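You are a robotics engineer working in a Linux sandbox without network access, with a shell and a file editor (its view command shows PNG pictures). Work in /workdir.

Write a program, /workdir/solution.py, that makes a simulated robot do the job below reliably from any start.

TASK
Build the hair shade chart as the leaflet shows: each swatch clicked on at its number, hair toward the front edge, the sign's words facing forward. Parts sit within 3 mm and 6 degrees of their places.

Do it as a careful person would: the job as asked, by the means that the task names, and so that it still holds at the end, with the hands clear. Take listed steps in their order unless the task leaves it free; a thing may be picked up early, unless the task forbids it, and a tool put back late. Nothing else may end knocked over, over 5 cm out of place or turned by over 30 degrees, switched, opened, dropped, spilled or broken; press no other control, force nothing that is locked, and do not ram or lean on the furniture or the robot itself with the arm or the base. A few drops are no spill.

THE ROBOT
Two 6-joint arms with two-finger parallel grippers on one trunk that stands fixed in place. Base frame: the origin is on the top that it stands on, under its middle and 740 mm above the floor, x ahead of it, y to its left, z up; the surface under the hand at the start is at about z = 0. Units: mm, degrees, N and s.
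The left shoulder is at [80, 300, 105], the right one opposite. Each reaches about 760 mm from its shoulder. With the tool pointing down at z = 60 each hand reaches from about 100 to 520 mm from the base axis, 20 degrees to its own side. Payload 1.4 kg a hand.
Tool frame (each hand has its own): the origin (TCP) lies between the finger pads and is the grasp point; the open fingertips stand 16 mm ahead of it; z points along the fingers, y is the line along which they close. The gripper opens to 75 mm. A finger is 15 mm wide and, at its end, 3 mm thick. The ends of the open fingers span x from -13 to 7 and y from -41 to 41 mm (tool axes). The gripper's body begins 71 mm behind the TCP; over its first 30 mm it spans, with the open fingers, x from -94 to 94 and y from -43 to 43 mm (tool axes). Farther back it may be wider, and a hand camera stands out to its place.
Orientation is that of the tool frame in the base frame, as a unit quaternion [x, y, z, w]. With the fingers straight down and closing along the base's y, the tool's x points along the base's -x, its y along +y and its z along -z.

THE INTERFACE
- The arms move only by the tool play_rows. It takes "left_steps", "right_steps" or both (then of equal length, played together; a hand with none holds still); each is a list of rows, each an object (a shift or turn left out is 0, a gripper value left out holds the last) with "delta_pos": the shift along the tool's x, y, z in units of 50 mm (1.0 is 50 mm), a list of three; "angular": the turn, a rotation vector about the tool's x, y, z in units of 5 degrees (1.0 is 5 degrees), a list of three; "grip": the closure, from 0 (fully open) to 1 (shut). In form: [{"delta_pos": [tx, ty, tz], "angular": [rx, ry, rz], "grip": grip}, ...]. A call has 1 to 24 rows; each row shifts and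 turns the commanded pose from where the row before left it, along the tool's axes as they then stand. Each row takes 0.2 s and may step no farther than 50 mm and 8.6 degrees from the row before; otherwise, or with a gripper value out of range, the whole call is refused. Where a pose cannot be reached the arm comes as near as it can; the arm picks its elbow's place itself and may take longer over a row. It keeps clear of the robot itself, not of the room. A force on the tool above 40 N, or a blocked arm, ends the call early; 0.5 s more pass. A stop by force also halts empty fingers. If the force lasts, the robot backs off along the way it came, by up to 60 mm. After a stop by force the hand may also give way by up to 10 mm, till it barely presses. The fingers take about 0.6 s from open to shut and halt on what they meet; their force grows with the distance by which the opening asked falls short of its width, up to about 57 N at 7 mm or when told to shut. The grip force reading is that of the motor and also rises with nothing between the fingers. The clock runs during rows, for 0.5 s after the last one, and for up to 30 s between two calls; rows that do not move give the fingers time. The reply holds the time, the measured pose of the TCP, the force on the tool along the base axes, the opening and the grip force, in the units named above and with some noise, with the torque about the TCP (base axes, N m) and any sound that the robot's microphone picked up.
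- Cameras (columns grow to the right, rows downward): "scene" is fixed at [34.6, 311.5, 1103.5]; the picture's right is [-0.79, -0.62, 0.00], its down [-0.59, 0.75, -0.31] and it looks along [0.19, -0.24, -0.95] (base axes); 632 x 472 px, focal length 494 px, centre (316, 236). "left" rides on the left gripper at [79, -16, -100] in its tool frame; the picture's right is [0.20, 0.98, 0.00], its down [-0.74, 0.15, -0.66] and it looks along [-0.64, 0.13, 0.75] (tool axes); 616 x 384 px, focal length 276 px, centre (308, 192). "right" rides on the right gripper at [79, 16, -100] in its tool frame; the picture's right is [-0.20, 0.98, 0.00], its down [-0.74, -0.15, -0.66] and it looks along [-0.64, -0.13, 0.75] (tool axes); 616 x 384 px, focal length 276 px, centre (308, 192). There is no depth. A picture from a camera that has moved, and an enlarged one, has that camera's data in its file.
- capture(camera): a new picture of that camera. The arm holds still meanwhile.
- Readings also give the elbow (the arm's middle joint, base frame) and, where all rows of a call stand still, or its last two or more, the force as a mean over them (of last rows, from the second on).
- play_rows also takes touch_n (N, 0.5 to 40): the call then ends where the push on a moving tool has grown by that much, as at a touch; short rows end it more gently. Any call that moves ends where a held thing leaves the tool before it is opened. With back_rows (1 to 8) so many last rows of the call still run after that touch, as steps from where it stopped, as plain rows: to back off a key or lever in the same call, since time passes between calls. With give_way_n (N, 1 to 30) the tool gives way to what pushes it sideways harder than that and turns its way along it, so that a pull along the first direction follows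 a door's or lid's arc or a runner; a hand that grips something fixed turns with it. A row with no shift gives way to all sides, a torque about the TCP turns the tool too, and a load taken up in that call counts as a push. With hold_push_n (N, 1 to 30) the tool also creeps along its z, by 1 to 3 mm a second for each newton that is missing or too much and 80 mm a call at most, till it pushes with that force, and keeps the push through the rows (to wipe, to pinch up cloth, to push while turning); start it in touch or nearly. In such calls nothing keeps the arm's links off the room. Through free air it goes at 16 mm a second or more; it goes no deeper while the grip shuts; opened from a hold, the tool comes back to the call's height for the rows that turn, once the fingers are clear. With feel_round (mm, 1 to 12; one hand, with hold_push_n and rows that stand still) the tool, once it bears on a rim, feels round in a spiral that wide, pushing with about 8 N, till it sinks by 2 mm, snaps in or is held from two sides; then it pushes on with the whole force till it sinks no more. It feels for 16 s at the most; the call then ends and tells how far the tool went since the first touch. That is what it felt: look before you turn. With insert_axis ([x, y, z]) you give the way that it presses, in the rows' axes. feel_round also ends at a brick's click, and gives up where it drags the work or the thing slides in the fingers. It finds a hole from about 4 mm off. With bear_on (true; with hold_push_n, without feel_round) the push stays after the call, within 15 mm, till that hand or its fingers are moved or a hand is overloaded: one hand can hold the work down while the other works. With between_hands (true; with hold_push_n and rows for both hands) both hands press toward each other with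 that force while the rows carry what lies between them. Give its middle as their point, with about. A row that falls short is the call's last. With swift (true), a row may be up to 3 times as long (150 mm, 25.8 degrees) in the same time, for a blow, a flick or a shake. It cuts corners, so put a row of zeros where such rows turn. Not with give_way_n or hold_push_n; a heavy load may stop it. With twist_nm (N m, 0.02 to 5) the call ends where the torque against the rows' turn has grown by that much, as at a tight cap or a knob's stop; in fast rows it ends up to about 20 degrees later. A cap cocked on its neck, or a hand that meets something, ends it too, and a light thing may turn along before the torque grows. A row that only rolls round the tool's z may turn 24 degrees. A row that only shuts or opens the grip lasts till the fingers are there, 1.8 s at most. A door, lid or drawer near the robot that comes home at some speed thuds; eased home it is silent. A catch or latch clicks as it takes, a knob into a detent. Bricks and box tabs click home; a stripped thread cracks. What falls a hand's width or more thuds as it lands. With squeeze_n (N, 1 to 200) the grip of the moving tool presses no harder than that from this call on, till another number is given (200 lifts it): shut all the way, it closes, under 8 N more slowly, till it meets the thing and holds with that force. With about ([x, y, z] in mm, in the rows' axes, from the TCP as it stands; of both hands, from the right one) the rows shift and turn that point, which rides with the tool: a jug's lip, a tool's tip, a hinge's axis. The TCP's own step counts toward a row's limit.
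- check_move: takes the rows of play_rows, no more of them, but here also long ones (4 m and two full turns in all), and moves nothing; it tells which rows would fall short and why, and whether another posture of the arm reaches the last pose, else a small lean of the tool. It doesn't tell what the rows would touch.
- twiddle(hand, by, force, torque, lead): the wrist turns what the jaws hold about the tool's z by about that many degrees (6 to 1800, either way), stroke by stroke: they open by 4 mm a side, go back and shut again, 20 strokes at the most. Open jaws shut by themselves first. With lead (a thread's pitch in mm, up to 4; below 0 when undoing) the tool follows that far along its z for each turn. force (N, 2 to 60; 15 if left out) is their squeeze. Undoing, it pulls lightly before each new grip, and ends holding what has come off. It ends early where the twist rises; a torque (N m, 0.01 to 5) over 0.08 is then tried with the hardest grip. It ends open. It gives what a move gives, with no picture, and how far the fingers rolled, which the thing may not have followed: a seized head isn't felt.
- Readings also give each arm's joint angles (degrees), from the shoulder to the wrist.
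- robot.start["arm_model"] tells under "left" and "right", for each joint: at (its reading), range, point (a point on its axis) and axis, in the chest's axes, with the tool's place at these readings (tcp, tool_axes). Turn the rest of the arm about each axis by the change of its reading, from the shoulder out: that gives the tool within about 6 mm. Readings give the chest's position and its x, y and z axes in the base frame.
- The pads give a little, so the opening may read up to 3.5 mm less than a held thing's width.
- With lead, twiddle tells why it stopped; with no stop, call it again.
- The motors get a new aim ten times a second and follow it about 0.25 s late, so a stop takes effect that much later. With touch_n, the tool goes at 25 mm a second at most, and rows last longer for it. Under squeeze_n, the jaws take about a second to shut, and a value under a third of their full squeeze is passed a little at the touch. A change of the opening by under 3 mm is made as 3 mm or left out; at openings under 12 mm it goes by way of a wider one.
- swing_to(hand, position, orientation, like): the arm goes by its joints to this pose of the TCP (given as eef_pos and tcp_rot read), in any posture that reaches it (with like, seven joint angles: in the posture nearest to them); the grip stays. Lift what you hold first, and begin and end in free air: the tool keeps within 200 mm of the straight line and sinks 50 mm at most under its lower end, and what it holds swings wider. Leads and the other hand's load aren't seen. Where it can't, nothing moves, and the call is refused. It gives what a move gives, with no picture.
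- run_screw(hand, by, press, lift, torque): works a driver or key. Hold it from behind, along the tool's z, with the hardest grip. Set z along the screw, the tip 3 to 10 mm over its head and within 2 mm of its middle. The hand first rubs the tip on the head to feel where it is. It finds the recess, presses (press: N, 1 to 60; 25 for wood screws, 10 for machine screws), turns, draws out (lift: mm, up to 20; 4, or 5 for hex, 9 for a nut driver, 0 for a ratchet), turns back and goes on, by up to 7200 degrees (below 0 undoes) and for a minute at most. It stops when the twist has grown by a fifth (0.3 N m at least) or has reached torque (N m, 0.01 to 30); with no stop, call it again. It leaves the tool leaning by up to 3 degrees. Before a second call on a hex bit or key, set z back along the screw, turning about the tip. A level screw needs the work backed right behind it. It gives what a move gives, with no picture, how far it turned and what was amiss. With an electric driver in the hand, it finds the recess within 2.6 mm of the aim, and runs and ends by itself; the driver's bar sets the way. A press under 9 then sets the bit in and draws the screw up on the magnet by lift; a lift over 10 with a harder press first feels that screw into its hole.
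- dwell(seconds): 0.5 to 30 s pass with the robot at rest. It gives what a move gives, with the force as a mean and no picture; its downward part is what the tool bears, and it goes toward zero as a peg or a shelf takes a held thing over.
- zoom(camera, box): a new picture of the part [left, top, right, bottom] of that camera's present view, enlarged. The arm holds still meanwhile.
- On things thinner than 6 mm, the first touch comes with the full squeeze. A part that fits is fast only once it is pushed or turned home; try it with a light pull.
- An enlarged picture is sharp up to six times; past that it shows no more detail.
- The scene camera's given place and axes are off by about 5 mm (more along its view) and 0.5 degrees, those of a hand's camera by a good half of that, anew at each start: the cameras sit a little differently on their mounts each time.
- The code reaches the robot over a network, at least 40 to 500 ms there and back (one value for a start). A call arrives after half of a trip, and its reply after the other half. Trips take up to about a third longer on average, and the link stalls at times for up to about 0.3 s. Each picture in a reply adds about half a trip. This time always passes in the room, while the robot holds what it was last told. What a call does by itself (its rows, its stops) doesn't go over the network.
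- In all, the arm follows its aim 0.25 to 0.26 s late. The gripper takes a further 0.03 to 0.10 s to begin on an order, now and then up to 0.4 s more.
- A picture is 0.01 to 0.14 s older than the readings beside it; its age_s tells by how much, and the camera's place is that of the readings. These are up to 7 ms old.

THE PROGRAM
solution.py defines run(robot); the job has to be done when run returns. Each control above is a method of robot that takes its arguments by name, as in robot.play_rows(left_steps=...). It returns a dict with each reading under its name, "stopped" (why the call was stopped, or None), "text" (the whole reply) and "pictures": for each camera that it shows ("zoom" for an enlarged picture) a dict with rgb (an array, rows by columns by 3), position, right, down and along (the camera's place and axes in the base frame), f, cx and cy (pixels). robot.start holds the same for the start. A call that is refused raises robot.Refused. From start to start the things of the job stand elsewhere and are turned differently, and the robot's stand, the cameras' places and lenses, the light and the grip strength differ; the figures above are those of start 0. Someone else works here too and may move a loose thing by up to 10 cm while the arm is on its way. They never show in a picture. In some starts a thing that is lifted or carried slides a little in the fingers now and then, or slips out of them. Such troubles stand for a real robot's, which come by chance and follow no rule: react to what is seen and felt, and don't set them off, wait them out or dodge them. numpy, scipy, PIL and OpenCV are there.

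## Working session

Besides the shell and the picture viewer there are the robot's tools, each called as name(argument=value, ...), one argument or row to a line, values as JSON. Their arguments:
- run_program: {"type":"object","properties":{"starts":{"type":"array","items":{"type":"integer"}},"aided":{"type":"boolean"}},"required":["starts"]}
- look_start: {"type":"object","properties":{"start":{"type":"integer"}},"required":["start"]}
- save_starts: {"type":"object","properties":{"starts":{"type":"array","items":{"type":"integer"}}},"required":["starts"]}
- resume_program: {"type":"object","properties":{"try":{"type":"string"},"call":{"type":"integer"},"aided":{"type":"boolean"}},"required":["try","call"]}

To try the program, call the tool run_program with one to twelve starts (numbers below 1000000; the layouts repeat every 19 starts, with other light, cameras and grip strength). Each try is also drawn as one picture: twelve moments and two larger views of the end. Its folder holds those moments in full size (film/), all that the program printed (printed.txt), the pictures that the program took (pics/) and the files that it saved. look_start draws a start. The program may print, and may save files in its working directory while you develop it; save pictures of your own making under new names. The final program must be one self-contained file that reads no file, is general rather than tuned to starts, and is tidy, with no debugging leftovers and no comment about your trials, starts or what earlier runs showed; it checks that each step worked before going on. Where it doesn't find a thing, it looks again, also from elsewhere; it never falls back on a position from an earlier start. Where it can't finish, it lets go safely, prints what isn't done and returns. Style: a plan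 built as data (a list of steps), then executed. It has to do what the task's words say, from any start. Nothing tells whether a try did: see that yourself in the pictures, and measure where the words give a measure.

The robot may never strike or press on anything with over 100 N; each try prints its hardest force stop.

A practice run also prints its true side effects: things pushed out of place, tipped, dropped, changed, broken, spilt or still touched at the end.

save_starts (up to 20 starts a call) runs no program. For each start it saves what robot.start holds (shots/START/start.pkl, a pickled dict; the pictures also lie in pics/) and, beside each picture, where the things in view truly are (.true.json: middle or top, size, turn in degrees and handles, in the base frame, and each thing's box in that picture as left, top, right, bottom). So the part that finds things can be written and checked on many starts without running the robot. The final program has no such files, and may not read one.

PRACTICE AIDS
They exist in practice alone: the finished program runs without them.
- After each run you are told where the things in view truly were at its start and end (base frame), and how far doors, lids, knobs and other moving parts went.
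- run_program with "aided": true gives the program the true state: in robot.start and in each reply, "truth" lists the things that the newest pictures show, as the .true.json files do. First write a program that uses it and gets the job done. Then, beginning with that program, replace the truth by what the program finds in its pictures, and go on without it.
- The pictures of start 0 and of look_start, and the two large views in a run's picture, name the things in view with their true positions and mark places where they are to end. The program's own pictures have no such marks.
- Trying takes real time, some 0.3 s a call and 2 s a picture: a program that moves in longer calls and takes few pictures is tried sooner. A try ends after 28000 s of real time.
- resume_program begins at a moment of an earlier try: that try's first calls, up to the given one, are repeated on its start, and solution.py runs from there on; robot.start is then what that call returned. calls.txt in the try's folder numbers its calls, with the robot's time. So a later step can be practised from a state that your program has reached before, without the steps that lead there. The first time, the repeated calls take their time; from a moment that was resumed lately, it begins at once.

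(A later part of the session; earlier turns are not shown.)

```bash
cd /workdir && cat src/h_eyes.py src/g_plan.py
```

```text
# ---------------------------------------------------------------- looking


def around(point, radius):
    return np.clip(point[:2] + radius * np.array([[-1], [1]]), *TABLE)


class Eyes:
    """Keeps the world up to date from the scene camera and the hands' cameras."""

    def __init__(self, link, arms, world):
        self.link, self.arms, self.world = link, arms, world
        self.levelling, self.scene = None, None

    def scene_view(self):
        """An enlarged picture of the table from the scene camera, with the arms masked."""
        view = self.link.view("scene", zoom=3)
        if self.levelling is not None:
            view.T = self.levelling @ view.T
        for arm in self.arms:
            arm.mask(view, arm.q)
        return view.around(grid(*TABLE.T, [0, 80]))

    def find(self, view, thing, area):
        """Looks for something that stands on the bare table, and tells whether it is seen."""
        seen = search(view, thing, area, Relief([]), self.world.shapes(self.world.parts), keep=15)
        note("  find", thing.name, seen.T[:3, 3], round(yaw_of(seen.T)), round(tilt_of(seen.T)), np.array([seen.paint, seen.edges, seen.marks]))  #D
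        if seen.evidence > UNSEEN:
            thing.T = seen.T
        return seen.evidence > UNSEEN

    def hunt(self, view, parts, area):
        """Looks for better sightings of some parts. The best are taken first, and masked for the rest of the search."""
        world, floor, sightings = self.world, self.world.floor(), dict.fromkeys(parts)
        known = [part for part in world.parts if part not in parts and part.evidence >= 0]
        misleading = (Swatch, Post) if all(isinstance(part, Post) for part in parts) else (Swatch, Post, Sign, Leaflet)
        view = view.without(world.shapes([thing for thing in [world.leaflet, *known] if isinstance(thing, misleading)]))
        while sightings:
            sightings = {part: seen or search(view, part, area, floor, world.shapes(known)) for part, seen in sightings.items()}
            part = max(sightings, key=lambda part: sightings[part].evidence)
            seen = sightings.pop(part)
            note("  hunt", part.name, seen.T[:3, 3], round(yaw_of(seen.T)), round(tilt_of(seen.T)), np.array([seen.paint, seen.edges, seen.marks, seen.evidence]))  #D
            if seen.evidence > part.evidence:
                part.clues = []
                part.seen_at(seen)
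            if seen.evidence >= 0 and isinstance(part, misleading):
                view = view.without(world.shapes([part]))
                for other, rival in sightings.items():
                    if not view.shows(view.project(app(rival.T, other.shape.boxes.mean(2)))).all():
                        sightings[other] = None if gap(rival.T, seen.T)[0] < 100 else rival

    def confirm(self, view, thing, T):
        """Whether the scene camera shows a thing at about a pose. A loose thing's pose follows if it has crept."""
        seen = Sighting(view, thing, T, (2, 2, 0, 0, 0, 1.5), self.world.shapes(self.world.parts, thing))
        note("  confirm", thing.name, seen.fit.twist, np.array([seen.paint, seen.edges, seen.marks]))  #D
        there = seen.score > (thing.proof_seated if thing.seated else thing.proof - 0.15)
        if there and not thing.seated:
            thing.T = seen.T if max(gap(seen.T, T)) > 2 else T
        return there

    def check_chart(self, view):
        """Follows the base if it has moved, and takes back the seats of parts that aren't seen in them."""
        world, base = self.world, self.world.base
        found = fit([view], world.shapes(world.chart()), base.T, (3, 3, 0, 0, 0, 1))
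        note("  chart", found.twist, round(found.score, 2), found.count)  #D
        if found.score > 0.4:
            base.T = found.move @ base.T
        elif not self.find(view, base, around(base.T[:3, 3], 130)):
            return
        for part in world.chart()[1:]:
            part.T = world.seat(part)
        for part in world.chart()[1:]:
            part.seated = self.confirm(view, part, part.T)

    def hideout(self, arm):
        """The joint angles at which an arm hides least of the table from the scene camera."""
        def hidden(q):
            view = View(self.link.robot.start["pictures"]["scene"])
            arm.mask(view, q)
            crowded = norm(arm.chain.fk(q)[:3, 3] - view.T[:3, 3]) < 300
            return np.round(crowded - view.shows(view.project(grid(*np.linspace((170, -450), (550, 530), 25).T, [0]))).mean(), 2)

        return min(HIDEOUTS, key=hidden)

    def level(self, view):
        """Finds the base, and corrects the scene camera's height and tilt by its known size."""
        base, eye = self.world.base, shift(*view.T[:3, 3])
        if not self.find(view, base, TABLE):
            raise Setback("the base is not to be seen")
        error = fit([view], [(base.shape, base.T)], eye, (40, 40, 4, 0.12, 0.12, 2), tries=0).twist * (0, 0, 1, 1, 1, 0)
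        note("  level", error)  #D
        self.levelling = eye @ inv(eye @ from_twist(error))
        view.T = self.levelling @ view.T
        self.find(view, base, around(base.T[:3, 3], 130))

    def survey(self):
        """Finds everything from the scene camera."""
        world, view = self.world, self.scene_view()
        (self.level if self.levelling is None else self.check_chart)(view)
        for thing, place, leeway in zip([*world.trays, world.leaflet], ((0, 330, 0), (0, -330, 0), (265, 0, 0)), (200, 200, (40, 160))):
            if thing.T is None or not self.confirm(view, thing, thing.T):
                self.find(view, thing, around(app(world.base.T, place), leeway))
        for part in world.loose():
            if part.T is not None and not world.in_place(part) and not self.confirm(view, part, part.T):
                part.evidence = min(part.evidence, -0.05)
        self.hunt(view, world.doubtful(), TABLE)
        self.scene = view.around(grid(*TABLE.T, [0]))
        snap("survey", self.scene, world.shapes())  #D

    def roughly_align(self, view, tool, doubt):
        """The tool's pose at which its camera's picture agrees best with the scene camera's."""
        rng = np.random.default_rng(0)
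        uv = rng.uniform(20, view.size - 20, (1500, 2))
        P = view.onto(uv[view.shows(uv)], 10)
        P[:, 2] = self.world.relief().under(P)
        P = P[(P[:, 2] < 30) & ((P[:, :2] > TABLE[0]) & (P[:, :2] < TABLE[1])).all(1) & self.scene.shows(self.scene.project(P))]
        root = np.linalg.cholesky(doubt)

        def misses(x, known, seen):
            uv = view.project(app(tool @ inv(from_twist(root @ x)) @ inv(tool), P))
            seen = view.colours(uv, seen)
            return np.r_[((seen - seen.mean(0)) / seen.std() - (known - known.mean(0)) / known.std()).ravel(), x]

        def slopes(x, *pair):
            return np.array([misses(x + d, *pair) - misses(x - d, *pair) for d in 0.03 * np.eye(6)]).T / 0.06

        seeds = [np.zeros(6), *rng.normal(size=(300, 6))]
        for blur in (8, 4, 2):
            known, seen = (cv2.GaussianBlur(v.soft, (0, 0), blur * v.f / np.median(norm(P - v.T[:3, 3]))) for v in (self.scene, view))
            pair = self.scene.colours(self.scene.project(P), known), seen
            seeds = sorted(seeds, key=lambda x: np.abs(misses(x, *pair)).sum())[:blur // 2]
            seeds = [least_squares(misses, x, slopes, args=pair, loss="cauchy", f_scale=0.4, max_nfev=15).x for x in seeds]
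        note("  rough", root @ seeds[0])  #D
        return tool @ from_twist(root @ seeds[0])

    def look(self, arm, at_chart=False):
        """Takes a picture with a hand's camera, and learns from known things in it where the hand truly is."""
        arm.fix = np.eye(4)
        view, tool, doubt = arm.view(), arm.tool, arm.correction.doubt(arm.q)
        sigma = np.sqrt(np.diag(doubt)) + (0.8, 0.8, 0.8, 0.2, 0.2, 0.2)
        rough = norm(sigma[:3]) > 9 or norm(sigma[3:]) > 2.5
        if rough:
            tool = self.roughly_align(view, tool, doubt)
            view.T, sigma = tool @ arm.mount, np.minimum(sigma, (3, 3, 3, 0.8, 0.8, 0.8))
        behind = view.without([(arm.held.shape, tool @ arm.hold)] if arm.held else [], 3)
        landmarks = self.world.chart() if at_chart else self.world.things
        others = self.world.shapes([part for part in self.world.parts if part not in landmarks], arm.held)
        for widen in (1, 2.5):
            found = fit([behind], self.world.shapes(landmarks, arm.held), tool, widen * sigma, others, int(600 * widen ** 2), 3)
            note("  look", arm.hand, at_chart, found.twist, "sigma", widen * sigma, round(found.score, 2), found.count)  #D
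            view.placed = found.score > (0.45 if rough else 0.3) + 1 / np.sqrt(found.count + 1)
            if view.placed:
                tool = inv(found.move) @ tool
                arm.correction.learn(arm.q, tool, found.cov)
                arm.fix = inv(arm.correction.tool(arm.q)) @ tool
                break
        view.T = arm.tool @ arm.mount
        return view

    def examine(self, view, thing):
        """Refines a loose thing's pose from a hand's view, or finds it nearby. It may prove to be another of its kind."""
        world, floor, believed = self.world, self.world.floor(), thing.T
        record("lying", self, view, thing)  #D
        outline = app(believed, thing.shape.corners)
        sink, lean = (0.8, 1) if np.ptp(np.r_[floor.under(outline), floor.under(outline, 4)]) < 1 else (2.5, 3)
        sigma, others = np.array([2.5, 2.5, sink, lean, lean, 2.5]), world.shapes([world.base] + world.parts, thing)
        thing.evidence = UNSEEN
        for widen, sharp in ((1, 0.56), (2.2, 0.7)):
            seen = Sighting(view, thing, believed, widen * sigma, others, tries=int(1000 * widen))
            note("  lying", thing.name, seen.fit.twist, np.array([seen.paint, seen.edges, seen.marks]))  #D
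            if seen.edges + 0.25 * seen.evidence > sharp:
                kin = [part for part in world.loose() if type(part) is type(thing)]
                likest = max(kin, key=lambda part: sum(seen.looks_like(part)) + 0.15 * (part is thing))
                likest.seen_at(seen)
                likest.evidence = 0
                break
        else:
            thing.mirages.append(app(believed, thing.middle))
        snap("lying", view, world.shapes(without=thing), [(thing.shape, seen.T)])  #D
        if thing.small and (thing.evidence < 0 or gap(believed, seen.T)[0] > 5):
            self.hunt(view, [thing], around(believed[:3, 3], 130))
        if thing.evidence == UNSEEN:
            thing.lose()
        if thing.evidence < 0:
            raise Setback("it is not where it seemed to be")

    def in_hand(self, view, arm):
        """Refines how the held thing sits between the fingers, where it may have slid."""
        thing, tool = arm.held, arm.tool
        record("held", self, view, thing, arm)  #D
        T, axes = tool @ arm.first_hold, tool @ shift(*PINCH)
        seen = Sighting(view, thing, T, (1.5, 0.5, 1, 0.4, 1, 0.4), axes=axes)
        note("  in hand", thing.name, seen.fit.twist, np.array([seen.paint, seen.edges, seen.marks]))  #D
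        if seen.edges < 0.62:
            slid = Sighting(view, thing, T, (5, 0.5, 5, 0.5, 12, 0.5), axes=axes, tries=1500)
            note("  slid?", thing.name, slid.fit.twist, np.array([slid.paint, slid.edges, slid.marks]))  #D
            if slid.score > seen.score + 0.15:
                seen, arm.first_hold = slid, inv(tool) @ slid.T
                note("  SLID")  #D
        snap("held", view, self.world.shapes(without=thing), [(thing.shape, seen.T)])  #D
        if seen.edges < 0.35:
            raise Setback("it is not seen between the fingers")
        arm.hold = inv(tool) @ seen.T
        spy(arm, "held")  #D


# ---------------------------------------------------------------- what is where, and how to move it

ROBOT = Shape([], soft=[block(0, 0, 116, 116, 0, 70), block(0, 0, 80, 80, 0, 1000)]
              + [block(60, y, *size) for y in (-300, 300) for size in ((96, 50, 0, 150), (76, 76, 0, 150), (50, 96, 0, 150), (80, 210, 0, 20))])
HOLDER = Shape([], soft=[block(0, y, 30, 16, 0, 14) for y in (-70, 70)])
HOVER = 30


class World:
    def __init__(self, parts):
        self.base, self.leaflet, self.trays = Base("base"), Leaflet("leaflet"), [Tray("left tray"), Tray("right tray")]
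        self.parts, self.things = parts, [self.base, *self.trays, self.leaflet, *parts]
        self.fixtures = [(ROBOT, np.eye(4))]

    def shapes(self, things=None, without=None):
        return [(t.shape, t.T) for t in (self.things if things is None else things) if t.T is not None and t is not without]

    def loose(self):
        return [part for part in self.parts if not part.seated]

    def doubtful(self):
        return [part for part in self.loose() if part.evidence < 0]

    def chart(self):
        return [self.base] + [part for part in self.parts if part.seated]

    def floor(self):
        return Relief(self.shapes(self.trays + self.chart()))

    def relief(self, without=None):
        return Relief(self.shapes(without=without) + self.fixtures)

    def seat(self, thing):
        return self.base.T @ thing.seat

    def in_place(self, thing):
        return thing.T is not None and (np.abs(to_twist(inv(self.seat(thing)) @ thing.T)) < (5.5, 5.5, 4, 7, 7, 7)).all()

    def way_in(self, thing):
        """The poses that a part passes on its way to its seat, from where it first hovers."""
        poses = self.base.T @ np.concatenate([entry.poses for entry in thing.entries])
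        return [shift(-1 - thing.entries[0].in_front, 0, 10) @ poses[0], *poses]


class Grips:
    """Ways to hold a thing: the tool's poses in its frame, the widths between the fingers and what each costs."""

    def __init__(self, thing, skew):
        rows, askew = [], turned_about(PINCH, Rx(skew)) @ shift(z=-0.16 * abs(skew))
        for (point, axis, width, cost), sign, angle in itertools.product(thing.pinches, (1, -1), np.arange(0, 360, thing.grip_step)):
            y = sign * np.eye(3)[axis]
            z = rotv(y * np.radians(angle)) @ np.eye(3)[axis - 1]
            R = np.c_[np.cross(y, z), y, z]
            rows.append((pose(R, point - R @ PINCH) @ askew, width, cost + (skew / 9) ** 2))
        self.poses, self.widths, self.costs = map(np.array, zip(*rows))

    def rate(self, arm, T, others, relief):
        """What it costs an arm to hold the thing at a pose, and to reach some others, in each way; infinite where it can't."""
        cost = np.full(len(self.poses), np.inf)
        tools = T @ self.poses
        ok = np.flatnonzero((tools[:, 2, 2] < -0.3) & (np.abs(tools[:, 2, 1]) < 0.6))
        near = np.clip(arm.chain.ik(pose(Ry(-15) @ DOWN, T[:3, 3])), *arm.chain.limits.T)
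        q = arm.correction.readings(np.array([T, *others])[:, None] @ self.poses[ok], near)
        room = arm.chain.room(q).min(0)
        ok, q, room = ok[room > 2], q[0, room > 2], room[room > 2]
        if not len(ok):
            return cost
        tools = tools[ok]
        fingers = finger_points(2) + np.multiply.outer(self.widths[ok] / 2, np.sign(finger_points(2)) * (0, 1, 0))
        fingers[:, 1::2, 1] += 3.5 * np.sign(fingers[:, 1::2, 1])
        fingers, body = app(tools, fingers), app(tools, BODY)
        tight, close, wide = (relief.clearance(fingers, margin) for margin in (1, 4, 10))
        brushing = sum(relief.clearance(fingers[:, finger_points(2)[:, 2] < -15], margin) < 3 for margin in (4, 10))
        barely, above = (relief.clearance(body, margin) for margin in (1, 10))
        lever = norm((arm.chain.joints(q)[:, 2] - app(tools, PINCH[None])[:, 0])[:, :2])
        value = (self.costs[ok] + 0.08 * np.maximum(0, 8 - room) + (lever / 190) ** 2 + 0.02 * np.maximum(0, q[:, 0] - 70)
                 + 0.25 * (close < 0) + 0.1 * (wide < 0) + 1.5 * brushing + 0.02 * np.clip(20 - above, 0, 20) + 4 * (above < 7))
        cost[ok] = np.where((tight > 0) & (barely > 4), value, np.inf)
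        return cost


class Move:
    """Taking a thing with one arm and grip, and setting it down at a pose."""

    def __init__(self, cost, arm, grip, width, target, final):
        self.cost, self.arm, self.grip, self.width, self.target, self.final = cost, arm, grip, width, target, final


def headroom(thing, T, tool):
    """How far a tool at a thing must rise for its fingers to pass over it."""
    return max(HOVER, app(T, thing.shape.corners)[:, 2].max() - app(tool, PINCH)[2] + 16)


def resting_places(thing, rests, relief, middle):
    """Free, level poses, well within the table's ends, at which a thing can be set down to be taken anew, with their costs."""
    spots = grid(np.arange(110, 520, 12), np.arange(-520, 620, 12))
    level = relief.under(spots)
    anchors = np.r_[grid([130, 330], [-440, -170, 330, 480]), [(140, -40), (140, 70), (230, -140), (330, -300), thing.T[:2, 3]]]
    places = []
    for stance, yaw in itertools.product(rests, range(0, 360, 20)):
        T = pose(Rz(yaw) @ stance)
        T[:3, 3] = -np.r_[app(T, thing.middle)[:2], app(T, thing.shape.corners)[:, 2].min()]
        size = thing.shape.hi - thing.shape.lo
        foot = app(T, grid(*(np.linspace(lo, lo + s, int(s / 16) + 2) for lo, s in zip(thing.shape.lo, size))))
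        foot = spots[:, None] + foot[foot[:, 2] < 0.1, :2]
        free = ((relief.under(foot) == level[:, None]) & (relief.under(foot, 10) == level[:, None])).all(1) & (level < 8)
        free &= (np.abs(foot[..., 1] - middle[1]) < 510).all(1)
        roomy = (relief.under(foot, 18) == level[:, None]).all(1)
        if free.any():
            for k in np.unique((norm(spots - anchors[:, None]) + 1e6 * ~free + 40 * ~roomy).argmin(1)):
                places.append((shift(*spots[k], level[k]) @ T, 0.1 * ~roomy[k] + 0.1 * (level[k] == 0) + norm(spots[k] - thing.T[:2, 3]) / 3000))
    return places


def next_move(world, arms, thing):
    """The first move of the cheapest way to a thing's seat, by way of resting places if need be."""
    relief, skewed, seat = world.relief(thing), [Grips(thing, skew) for skew in thing.skews], world.seat(thing)
    grips = skewed[0]

    def rate(T, others=None, ways=grips):
        return np.concatenate([ways.rate(arm, T, others or [shift(z=HOVER) @ T], relief) for arm in arms])

    def move(costs, targets):
        row, column = np.unravel_index(costs.argmin(), costs.shape)
        hand, k = divmod(column, len(grips.poses))
        return Move(costs.min(), arms[hand], skewed[takings[:, column].argmin()].poses[k], grips.widths[k], targets[row], row == 0)

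    takings = np.array([rate(thing.T, ways=ways) for ways in skewed])
    taking, seating = takings.min(0), rate(seat, world.way_in(thing))
    for blunder in thing.blunders:
        alike = (grips.poses[:, :3, :3] * blunder.grip[:3, :3]).sum((1, 2)) > 2.95
        taking += np.concatenate([(arm is blunder.arm) * (0.2 + 0.5 * alike) for arm in arms])
    best = move((taking + seating)[None], [seat])
    for rests in thing.rests[:1], thing.rests:
        if not best.cost > taking.min() + thing.rest_fee + (0.2 if len(rests) == 1 else 1.8):
            break
        places = resting_places(thing, rests, relief, world.base.T[:3, 3])
        fees = np.array([thing.rest_fee + fee for _, fee in places]).reshape(-1, 1)
        there = np.array([rate(T) for T, _ in places]).reshape(len(places), len(seating))
        from_grip = seating
        for _ in range(4):
            from_place = fees + (there + from_grip).min(1, keepdims=True)
            from_grip = np.minimum(from_grip, (there + from_place).min(0, initial=np.inf))
        best = move(taking + np.vstack([seating, there + from_place]), [seat] + [T for T, _ in places])
    return best if np.isfinite(best.cost) else None


def route(arm, goal, relief, width):
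    """Joint angles to pass through, so that the hand and its load stay above everything on the way."""
    points = np.vstack([finger_points(arm.width), finger_points(width), BODY])
    if arm.held:
        points = np.vstack([points] + [app(arm.hold, coat(box, 0, 14)[:, :3]) for box in arm.held.shape.boxes])
    ends, options = np.array([arm.aim - arm.droop, goal]), []
    stand, offsets, rest = arm.correction.errors(goal)
    for tuck, rise in [*itertools.product([0], (0, 2.5, 5, 8, 12, 17)), *itertools.product((0.4, 1), (5, 15, 25))]:
        corners = ends + tuck * (REST - ends) * (0, 1, 1, 1, 1, 0) - rise * np.eye(6)[1]
        free = relief.clearance(app(stand @ arm.chain.fk(np.linspace(*corners, 40) + offsets) @ rest, points), 10)
        options.append((min((free - 13 * np.minimum(1, 0.3 + 3 * np.sin(np.linspace(0, np.pi, 40)))).min(), 0) - 0.3 * len(options), corners))
    return [*max(options, key=lambda option: option[0])[1], goal]
```

```bash
cd /workdir && cat src/a_geom.py src/b_shapes.py src/c_view.py
```

```text
import base64
import collections
import copy
import itertools
import zlib

import cv2
import numpy as np
from scipy.optimize import least_squares, linprog
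from scipy.spatial.transform import Rotation

# ---------------------------------------------------------------- rigid motions (mm, degrees)


def rotv(v):
    """Rotation matrix of a rotation vector in radians."""
    v = np.asarray(v, float)
    a = np.sqrt(v @ v)
    if a < 1e-12:
        return np.eye(3)
    x, y, z = v / a
    K = np.array([[0, -z, y], [z, 0, -x], [-y, x, 0]])
    return np.eye(3) + np.sin(a) * K + (1 - np.cos(a)) * K @ K


def logr(R):
    return Rotation.from_matrix(R[:3, :3]).as_rotvec()


def Rx(deg):
    return rotv([np.radians(deg), 0, 0])


def Ry(deg):
    return rotv([0, np.radians(deg), 0])


def Rz(deg):
    return rotv([0, 0, np.radians(deg)])


def pose(R=None, p=(0, 0, 0)):
    T = np.eye(4)
    if R is not None:
        T[:3, :3] = R
    T[:3, 3] = p
    return T


def shift(x=0.0, y=0.0, z=0.0):
    return pose(None, (x, y, z))


def inv(T):
    return np.linalg.inv(T)


def app(T, P):
    """Points moved by a pose, or by each of a stack of poses."""
    return np.asarray(P, float) @ np.swapaxes(T[..., :3, :3], -1, -2) + (T[:3, 3] if T.ndim == 2 else T[..., None, :3, 3])


def norm(v):
    return np.linalg.norm(v, axis=-1)


def unit(v):
    return v / np.maximum(np.linalg.norm(v, axis=-1, keepdims=True), 1e-9)


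def wrap(deg):
    return (deg + 180) % 360 - 180


def yaw_of(T):
    return np.degrees(np.arctan2(T[1, 0] - T[0, 1], T[0, 0] + T[1, 1]))


def tilt_of(T):
    return np.degrees(np.arccos(np.clip(T[2, 2], -1, 1)))


def gap(A, B):
    """Distance and angle between two poses."""
    return norm(A[:3, 3] - B[:3, 3]), np.degrees(norm(logr(inv(A) @ B)))


def from_twist(x):
    """Pose of six numbers: a shift and a rotation vector in degrees."""
    return pose(rotv(np.radians(x[3:])), x[:3])


def to_twist(T):
    return np.r_[T[:3, 3], np.degrees(logr(T))]


def between(A, B, s):
    return pose(A[:3, :3] @ rotv(s * logr(inv(A) @ B)), A[:3, 3] + s * (B[:3, 3] - A[:3, 3]))


def turned_about(point, R):
    return pose(R, point - R @ point)


def grid(*axes):
    return np.stack(np.meshgrid(*axes, indexing="ij"), -1).reshape(-1, len(axes)).astype(float)


DOWN = np.diag([-1.0, 1.0, -1.0])


# ---------------------------------------------------------------- shapes of the parts
# A part's frame has x toward the chart's back, y to its left and z up from its underside.


class Shape:
    """Boxes (x0, x1, y0, y1, z0, z1) and level circles (x, y, z, r), with points on their edges.

    Lines are (points, the way they face). Soft boxes hide and obstruct like the others but have no edges to look for.
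    A tube runs along x through oval sections (x, half width, half height, z). It is less exact than the rest:
    an edge's direction is longer than 1 by the millimetres that the edge may be off.
    """

    def __init__(self, boxes, circles=(), soft=(), lines=(), tube=(), step=3.0, bevel=0.6):
        self.boxes = np.array(list(boxes) + list(soft), float).reshape(-1, 3, 2)
        self.lo, self.hi = self.boxes[:, :, 0].min(0), self.boxes[:, :, 1].max(0)
        self.corners = grid(*np.c_[self.lo, self.hi])
        eye, rows = np.eye(3), []
        for box in self.boxes[:len(boxes)]:
            for a, i, j in itertools.product(range(3), range(2), range(2)):
                b, c = (a + 1) % 3, (a + 2) % 3
                lo, hi = box[a, 0] + 1.2, box[a, 1] - 1.2
                count = max(1, round(min((hi - lo) / step, 9 * np.sqrt(abs(hi - lo)) / step)))
                for s in lo + (hi - lo) * (np.arange(count) + 0.5) / count:
                    point = s * eye[a] + box[b, i] * eye[b] + box[c, j] * eye[c]
                    n1, n2 = (2 * i - 1) * eye[b], (2 * j - 1) * eye[c]
                    full = [self.holds(point + 0.2 * d, len(boxes)) for d in (n1 - n2, n2 - n1, n1 + n2)]
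                    if not any(full):
                        rows.append(np.r_[point - bevel * (n1 + n2), eye[a], n1, n2, bevel])
                    elif full[2] and full[0] != full[1]:
                        rows.append(np.r_[point, eye[a], -n1 if full[0] else n1, -n2 if full[1] else n2, 0])
        for x, y, z, r in circles:
            for a in np.linspace(0, 2 * np.pi, max(12, round(6 * r / step)), endpoint=False):
                c, s = np.cos(a), np.sin(a)
                rows.append(np.r_[x + r * c, y + r * s, z, -s, c, 0, eye[2], eye[2], 0])
        for points, facing in lines:
            points = np.array(points, float)
            way = np.r_[0, np.cumsum(norm(np.diff(points, axis=0)))]
            for s in np.arange(step / 2, way[-1], step):
                a, b = (np.array([np.interp(s + d, way, axis) for axis in points.T]) for d in (-0.3, 0.3))
                rows.append(np.r_[(a + b) / 2, unit(b - a), facing, facing, 0])
        self.skin = np.zeros((0, 1, 9))
        if tube:
            stations, *sizes = np.transpose(tube)
            x, a = np.meshgrid(np.arange(stations[0], stations[-1], 1.6 * step), np.radians(np.arange(0, 360, 6)), indexing="ij")
            wide, high, z = (np.interp(x, stations, size) for size in sizes)
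            P = np.stack([x, wide * np.cos(a), z + high * np.sin(a)], -1)
            along, across = np.gradient(P, axis=(0, 1))
            self.skin = np.concatenate([P, 2.4 * unit(along), np.cross(along, across)], -1)
            rows += [np.r_[stations[0] - 1, y, z[0, 0] + high[0, 0] / 2, 2.4 * eye[1], eye[2], -eye[0], 0] for y in np.arange(-4, 4.1, 1)]
        self.edges = np.array(rows).reshape(-1, 13)

    def holds(self, point, count):
        boxes = self.boxes[:count]
        return bool(((point > boxes[:, :, 0]) & (point < boxes[:, :, 1])).all(1).any())

    def outline(self, eye):
        """The edges that face an eye, in the shape's frame: points, directions, and points just clear of them."""
        P, D, N1, N2, r = np.split(self.edges, [3, 6, 9, 12], axis=1)
        ray = unit(eye - P)
        f1, f2 = (ray * N1).sum(1), (ray * N2).sum(1)
        mid, side = unit(N1 + N2), unit(np.cross(ray, D))
        side *= np.sign((side * mid).sum(1))[:, None]
        crease = np.minimum(f1, f2) > 0
        P = P + r * np.where(crease[:, None], mid, side)
        seen = np.where(crease, np.minimum(f1, f2) > 0.08, np.maximum(f1, f2) > 0)
        slant = ((eye - self.skin[..., :3]) * self.skin[..., 6:]).sum(-1)
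        rim = self.skin[slant * np.roll(slant, 1, 1) < 0]
        rim[:, 6:] = rim[:, :3] + 18 * unit(eye - rim[:, :3])
        return np.hsplit(np.vstack([np.c_[P, D, P + 0.9 * mid][seen], rim]), 3)

    def hides(self, eye, P, grow=0.0):
        """Which points lie behind or within the shape, seen from an eye."""
        d = eye - P
        d = 1 / np.where(np.abs(d) < 1e-9, 1e-9, d)[:, None]
        a = (self.boxes[:, :, 0] - grow - P[:, None]) * d
        b = (self.boxes[:, :, 1] + grow - P[:, None]) * d
        near, far = np.minimum(a, b).max(2), np.maximum(a, b).min(2)
        return ((near < far) & (far > 0) & (near < 1)).any(1)

    def distance(self, P):
        """Signed distance of points to the shape."""
        d = np.maximum(self.boxes[:, :, 0] - P[:, None], P[:, None] - self.boxes[:, :, 1])
        return (norm(np.maximum(d, 0)) + np.minimum(d.max(2), 0)).min(1)


def block(x, y, dx, dy, z0, z1):
    return (x - dx / 2, x + dx / 2, y - dy / 2, y + dy / 2, z0, z1)


def frame_of(x, y, dx, dy, wall, z0, z1):
    """The four walls of a rectangular rim."""
    return ([block(x + s * (dx - wall) / 2, y, wall, dy, z0, z1) for s in (-1, 1)]
            + [block(x, y + s * (dy - wall) / 2, dx - 2 * wall, wall, z0, z1) for s in (-1, 1)])


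# ---------------------------------------------------------------- pictures and edge fitting


def tones(rgb):
    """Lightness and two colour differences, on a log scale."""
    return np.log(rgb + 0.08) @ np.float32([[1 / 3, 1, 0], [1 / 3, -1, -1], [1 / 3, 0, 1]])


class View:
    """One picture with its camera's pose T and a mask of what the robot itself covers."""

    BINS = 8

    def __init__(self, pic):
        self.rgb = np.ascontiguousarray(pic["rgb"], np.uint8)
        self.f, self.c = float(pic["f"]), np.array([pic["cx"], pic["cy"]], float) - 0.5
        U, _, V = np.linalg.svd(np.c_[pic["right"], pic["down"], pic["along"]])
        self.T = pose(U @ V, pic["position"])
        self.size = np.array(self.rgb.shape[1::-1])
        self.covered = np.zeros(self.rgb.shape[:2], np.uint8)
        self.soft = cv2.GaussianBlur(self.rgb.astype(np.float32), (0, 0), 0.7)
        bright = self.soft[::4, ::4].reshape(-1, 3)
        bright = bright[(bright.min(1) > 0.8 * bright.max(1)) & (bright.min(1) > 60) & (bright.max(1) < 250)]
        cast = np.median(bright / bright.mean(1, keepdims=True), 0) if len(bright) else np.ones(3)
        self.white = (cast * np.clip(np.percentile(self.soft[::4, ::4].min(2), 97), 180, 245)).astype(np.float32)
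        self._edge_maps, self._likeness = None, {}

    def around(self, P, border=40):
        """The part of this view that shows some points."""
        uv = self.project(P)
        u0, v0 = np.clip(uv.min(0) - border, 0, self.size - 20).astype(int)
        u1, v1 = np.clip(uv.max(0) + border, (u0 + 20, v0 + 20), self.size).astype(int)
        part = copy.copy(self)
        part.rgb, part.soft, part.covered = (a[v0:v1, u0:u1].copy() for a in (self.rgb, self.soft, self.covered))
        part.c, part.size = self.c - (u0, v0), np.array([u1 - u0, v1 - v0])
        part._edge_maps, part._likeness = None, {}
        return part

    def without(self, parts, grow=0):
        """This view with some (shape, pose) pairs masked."""
        rest = copy.copy(self)
        rest.covered = self.covered.copy()
        for shape, T in parts:
            for box in shape.boxes:
                rest.cover(app(T, grid(*box)), grow)
        return rest

    def project(self, P):
        Q = app(inv(self.T), P)
        return Q[..., :2] / np.maximum(Q[..., 2:], 5) * self.f + self.c

    def onto(self, uv, z):
        """Where pixels meet the level plane at height z."""
        uv = (np.asarray(uv, float) - self.c) / self.f
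        d = np.concatenate([uv, np.ones_like(uv[..., :1])], -1) @ self.T[:3, :3].T
        return self.T[:3, 3] + d * (z - self.T[2, 3]) / d[..., 2:]

    def shows(self, uv, border=3):
        inside = ((uv > border) & (uv < self.size - 1 - border)).all(-1)
        ij = np.clip(np.rint(uv), 0, self.size - 1).astype(int)
        return inside & (self.covered[ij[..., 1], ij[..., 0]] == 0)

    def cover(self, P, grow=3):
        """Masks the convex hull of some points."""
        if app(inv(self.T), P)[:, 2].max() > 0:
            hull = cv2.convexHull(np.clip(self.project(P), -2e4, 2e4).astype(np.int32))
            cv2.fillConvexPoly(self.covered, hull, 1)
            cv2.polylines(self.covered, [hull], True, 1, max(1, int(2 * grow)))

    def colours(self, uv, image=None):
        image = self.soft if image is None else image
        flat = np.clip(uv, -1e4, 1e4).astype(np.float32).reshape(-1, 2)
        count = len(flat)
        flat = np.resize(flat, (count // 1000 + 1, 1000, 2))
        out = cv2.remap(image, flat, None, cv2.INTER_LINEAR, borderMode=cv2.BORDER_REPLICATE)
        return out.reshape((-1,) + image.shape[2:])[:count].reshape(uv.shape[:-1] + image.shape[2:])

    def likeness(self, colour, scale):
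        """How much each pixel looks like a colour, from 0 to 255. The scale is in pixels a millimetre.

        The colour of a small thing counts for less where it fills a wide area.
        """
        if colour not in self._likeness:
            like = self.inkiness(scale) if colour == INK else cv2.GaussianBlur(self.tint(colour), (0, 0), 1.2 * scale)
            if colour not in (INK, GOLD, WHITE, SLATE, GREEN):
                like *= np.minimum(1, 1.15 - cv2.blur(like, (int(70 * scale) + 1,) * 2))
            self._likeness[colour] = np.uint8(255 * like)
        return self._likeness[colour]

    def inkiness(self, scale):
        """How much fine dark print on a light ground there is round each pixel."""
        grey = (self.soft / self.white).max(2)
        stroke, patch = (cv2.getStructuringElement(cv2.MORPH_ELLIPSE, (2 * int(r * scale) + 3,) * 2) for r in (1.8, 5.5))
        paper = cv2.morphologyEx(grey, cv2.MORPH_CLOSE, stroke)
        broad = cv2.morphologyEx(paper, cv2.MORPH_OPEN, patch) > 0.6
        return np.minimum(1, 12 * cv2.GaussianBlur(np.maximum(paper - grey - 0.03, 0) * broad, (0, 0), 2.5 * scale))

    def tint(self, colour):
        """How near each pixel is to a colour. Gold mirrors its surroundings, so only its hue counts."""
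        if "tones" not in self._likeness:
            self._likeness["tones"] = tones(self.soft / self.white)
        seen = self._likeness["tones"]
        if colour == GOLD:
            red, yellow = seen[..., 1], -seen[..., 2]
            return np.clip((yellow - 0.05 - 1.3 * np.abs(red - 0.25 * yellow + 0.03)) / 0.13, 0, 1)
        light, a, b = tones(np.float32(colour))
        strength, hue = np.hypot(a, b), np.degrees(np.arctan2(b, a))
        spread = (0.3 + 0.15 * min(strength, 1), 0.06 + 0.36 * strength, 0.05 + 0.15 * strength)
        miss = (seen - np.float32([light, a, b])) @ np.float32(Rx(hue) / spread)
        return 1 / (1 + np.einsum("ijk,ijk->ij", miss, miss) / 6) ** 3

    def faces(self, T, points, normal):
        """How well (0 to 1) some points on a face of a part can be seen."""
        slant = unit(app(inv(T), self.T[:3, 3]) - points.mean(0)) @ normal
        return np.clip(4 * slant - 0.4, 0, 1) * self.shows(self.project(app(T, points))).mean()

    def reads(self, T, points, normal, darkness):
        """How well a face shows a print."""
        uv, weight = self.project(app(T, points)), self.faces(T, points, normal)
        seen = self.shows(uv)
        if weight < 0.2:
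            return 0.0
        grey, darkness = self.colours(uv[seen]).mean(1), darkness[seen]
        return weight * (unit(grey.mean() - grey) @ unit(darkness - darkness.mean()) - 0.3)

    def contrast(self, T, points, normal, aside):
        """How well some points of a face stand out from those on both sides of them."""
        mid, left, right = (np.log(self.colours(self.project(app(T, points + s * np.array(aside)))) + 15) for s in (0, 1, -1))
        step = np.median(np.minimum(norm(mid - left), norm(mid - right)) - 0.5 * norm(left - right))
        return self.faces(T, points, normal) * (np.clip(step / 0.5, 0, 1) - 0.3)

    def edge_maps(self):
        """For each direction, every pixel's distance to the nearest edge of that direction, in quarter pixels."""
        if self._edge_maps is None:
            image = 12 * np.sqrt(cv2.GaussianBlur(self.soft, (0, 0), 0.9) + 12)
            gx, gy = cv2.Sobel(image, cv2.CV_32F, 1, 0), cv2.Sobel(image, cv2.CV_32F, 0, 1)
            best = (gx ** 2 + gy ** 2).argmax(2)[..., None]
            gx, gy = (np.take_along_axis(g, best, 2)[..., 0] for g in (gx, gy))
            thin = cv2.Canny((8 * gx).astype(np.int16), (8 * gy).astype(np.int16), 90, 170, L2gradient=True) > 0
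            angle = np.arctan2(gy, gx) / np.pi * self.BINS
            half = self.BINS / 2
            blank = (np.uint8(~(thin & (np.abs((angle - k + half) % self.BINS - half) < 1.1))) for k in range(self.BINS))
            self._edge_maps = np.stack([cv2.convertScaleAbs(cv2.distanceTransform(b, cv2.DIST_L2, 3), alpha=4) for b in blank])
        return self._edge_maps

    def edge_gaps(self, uv, normal):
        """How far each pixel is from an edge that runs across its normal."""
        bins = np.rint(np.arctan2(normal[..., 1], normal[..., 0]) / np.pi * self.BINS).astype(int) % self.BINS
        ij = np.clip(np.rint(uv), 0, self.size - 1).astype(int)
        return self.edge_maps()[bins, ij[..., 1], ij[..., 0]] / 4

    def outline(self, parts, blockers=()):
        """Edge points and directions of (shape, pose) pairs that nothing hides."""
        eye, found = self.T[:3, 3], []
        for shape, T in parts:
            P, D, Q = shape.outline(app(inv(T), eye))
            found.append(np.c_[app(T, P), D @ T[:3, :3].T, app(T, Q)])
        E = np.vstack(found)
        E = E[(np.abs(self.project(E[:, :3]) - self.size / 2) < self.size / 2 + 60).all(1)]
        for group, grow in ((parts, 0.0), (blockers, 1.5)):
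            for shape, T in group:
                E = E[~shape.hides(app(inv(T), eye), app(inv(T), E[:, 6:]), grow)]
        return E[:, :3], E[:, 3:6]

    def normals(self, P, D):
        uv = self.project(P)
        along = unit(self.project(P + 0.1 * D) - uv)
        return uv, along[..., ::-1] * [-1, 1]

    def crossings(self, uv, normal, reach):
        """Offsets and strengths (0 to 1) of the edges met along each point's normal."""
        steps = np.arange(-reach - 2, reach + 3.0)
        along = normal[:, ::-1] * [1, -1]
        at = (uv[:, None, None] + steps[:, None, None] * normal[:, None, None]
              + np.array([-1.5, 0, 1.5])[:, None] * along[:, None, None])
        profile = self.colours(at).mean(2)
        slope = norm(profile[:, 2:] - profile[:, :-2])
        a, b, c = slope[:, :-2], slope[:, 1:-1], slope[:, 2:]
        peak = (b > a) & (b >= c)
        offset = steps[2:-2] + np.where(peak, 0.5 * (a - c) / np.minimum(a - 2 * b + c, -1e-6), 0)
        level = b ** 2 / (profile[:, 2:-2].mean(2) + 12)
        return offset, peak * (level > 0.25) * level / (level + 1.5)


class Fit:
    """How far some parts must be moved (a world motion) to lie on the edges of the pictures."""

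    def __init__(self, move, twist, score, count, cov):
        self.move, self.twist, self.score, self.count, self.cov = move, twist, score, count, cov


def refine(views, outlines, frame, sigma, twist, widths=(4.0, 2.5, 1.5, 1.0, 0.8)):
    """Draws outlines onto edges. The twist is taken in the frame and held near zero by sigma."""
    prior, back = np.diag(1 / np.maximum(sigma, 1e-3) ** 2), inv(frame)
    twist, H, hits, count = np.array(twist, float), prior, 0.0, 0
    for width in widths:
        move, rows = frame @ from_twist(twist) @ back, []
        centre = app(move, frame[:3, 3])
        for view, (P, D) in zip(views, outlines):
            P = app(move, P)
            uv, normal = view.normals(P, D @ move[:3, :3].T)
            ok = view.shows(uv)
            if ok.sum() < 4:
                continue
            P, uv, normal = P[ok], uv[ok], normal[ok]
            Q = app(inv(view.T), P)
            pull = np.c_[normal, -(normal * Q[:, :2]).sum(1) / Q[:, 2]] * view.f / Q[:, 2:] @ view.T[:3, :3].T
            J = np.c_[pull @ frame[:3, :3], np.radians(np.cross(P - centre, pull) @ frame[:3, :3])]
            rows.append((J, np.maximum(width, (norm(D[ok]) - 1) * view.f / Q[:, 2]), *view.crossings(uv, normal, int(2.5 * width + 2))))
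        if not rows:
            return Fit(np.eye(4), np.zeros(6), 0.0, 0, np.linalg.inv(prior))
        J, slack, offset, strength = (np.concatenate(column) for column in zip(*rows))
        step, index = np.zeros(6), np.arange(len(J))
        for _ in range(4):
            miss = offset - (J @ step)[:, None]
            weight = strength * np.exp(-0.5 * (miss / slack[:, None]) ** 2)
            pick = weight.argmax(1)
            w = weight[index, pick] / (1.5 * slack) ** 2
            H = J.T @ (J * w[:, None]) + prior
            step = np.linalg.solve(H, J.T @ (w * offset[index, pick]) - prior @ twist)
        twist += step
        hits, count = weight[index, pick].sum(), len(J)
    return Fit(frame @ from_twist(twist) @ back, twist, hits / max(count, 1), count, np.linalg.inv(H))


def fit(views, parts, frame, sigma, blockers=(), tries=1500, keep=6):
    """Searches the motions that sigma allows for the one that best lays the parts on the edges."""
    sigma, back = np.array(sigma, float), inv(frame)
    outlines = [view.outline(parts, blockers) for view in views]
    rng = np.random.default_rng(0)
    probes = []
    for view, (P, D) in zip(views, outlines):
        uv, normal = view.normals(P, D)
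        some = rng.permutation(np.flatnonzero(view.shows(uv)))[:160]
        probes.append((view, app(back, P[some]), normal[some]))

    def rate(twists, width):
        turns = Rotation.from_rotvec(twists[:, 3:], degrees=True).as_matrix()
        total = np.zeros(len(twists))
        for view, P, normal in probes:
            uv = view.project(app(frame, P @ turns.transpose(0, 2, 1) + twists[:, None, :3]))
            total += np.where(view.shows(uv), np.maximum(0, 1 - view.edge_gaps(uv, normal) / width), 0.2).sum(1)
        return total

    seeds = [np.zeros(6)]
    if tries:
        twists = rng.normal(size=(tries, 6)) * sigma
        twists = twists[np.argsort(-rate(twists, 10))[:3 * keep]]
        for spread, width in ((0.4, 8), (0.25, 6), (0.15, 4)):
            brood = twists[:, None] + spread * sigma * rng.normal(size=(len(twists), 30, 6))
            brood[:, 0] = twists
            marks = rate(brood.reshape(-1, 6), width).reshape(len(twists), -1)
            twists = brood[np.arange(len(twists)), marks.argmax(1)][np.argsort(-marks.max(1))]
        seeds += list(twists[:keep])
    fits = [refine(views, outlines, frame, sigma, seed) for seed in seeds]
    most = max(f.count for f in fits)
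    best = max(fits, key=lambda f: (f.score * f.count + 0.25 * (most - f.count)) / max(most, 1)
               - 0.002 * ((f.twist / np.maximum(sigma, 1e-3)) ** 2).sum())
    moved = [(shape, best.move @ T) for shape, T in parts]
    outlines = [(app(inv(best.move), P), D @ best.move[:3, :3])
                for P, D in (view.outline(moved, blockers) for view in views)]
    return refine(views, outlines, frame, sigma, best.twist, (2.0, 1.2, 0.8, 0.8))


def stitch(whole, tiles, scale):
    """Joins enlarged pictures of one camera into a single large one, in the tones of the whole picture."""
    height, width = (int(n * scale) for n in whole["rgb"].shape[:2])
    coarse = cv2.resize(np.asarray(whole["rgb"], np.uint8), (width, height), interpolation=cv2.INTER_CUBIC)
    out = dict(whole, rgb=coarse.copy(), f=whole["f"] * scale, cx=whole["cx"] * scale, cy=whole["cy"] * scale)
    for pic in tiles:
        k = out["f"] / pic["f"]
        M = np.array([[k, 0, out["cx"] - 0.5 - k * (pic["cx"] - 3.5)], [0, k, out["cy"] - 0.5 - k * (pic["cy"] - 3.5)]])
        rgb = np.asarray(pic["rgb"], np.uint8)[3:-3, 3:-3]
        same = cv2.warpAffine(coarse, M, rgb.shape[1::-1], flags=cv2.WARP_INVERSE_MAP, borderMode=cv2.BORDER_REPLICATE)
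        wanted, found = (cv2.blur(cv2.blur(np.float32(image), (81, 81)), (81, 81)) + 1 for image in (same, rgb))
        cv2.warpAffine(np.uint8(np.clip(rgb * wanted / found, 0, 255)), M, (width, height), out["rgb"], borderMode=cv2.BORDER_TRANSPARENT)
    return out
```

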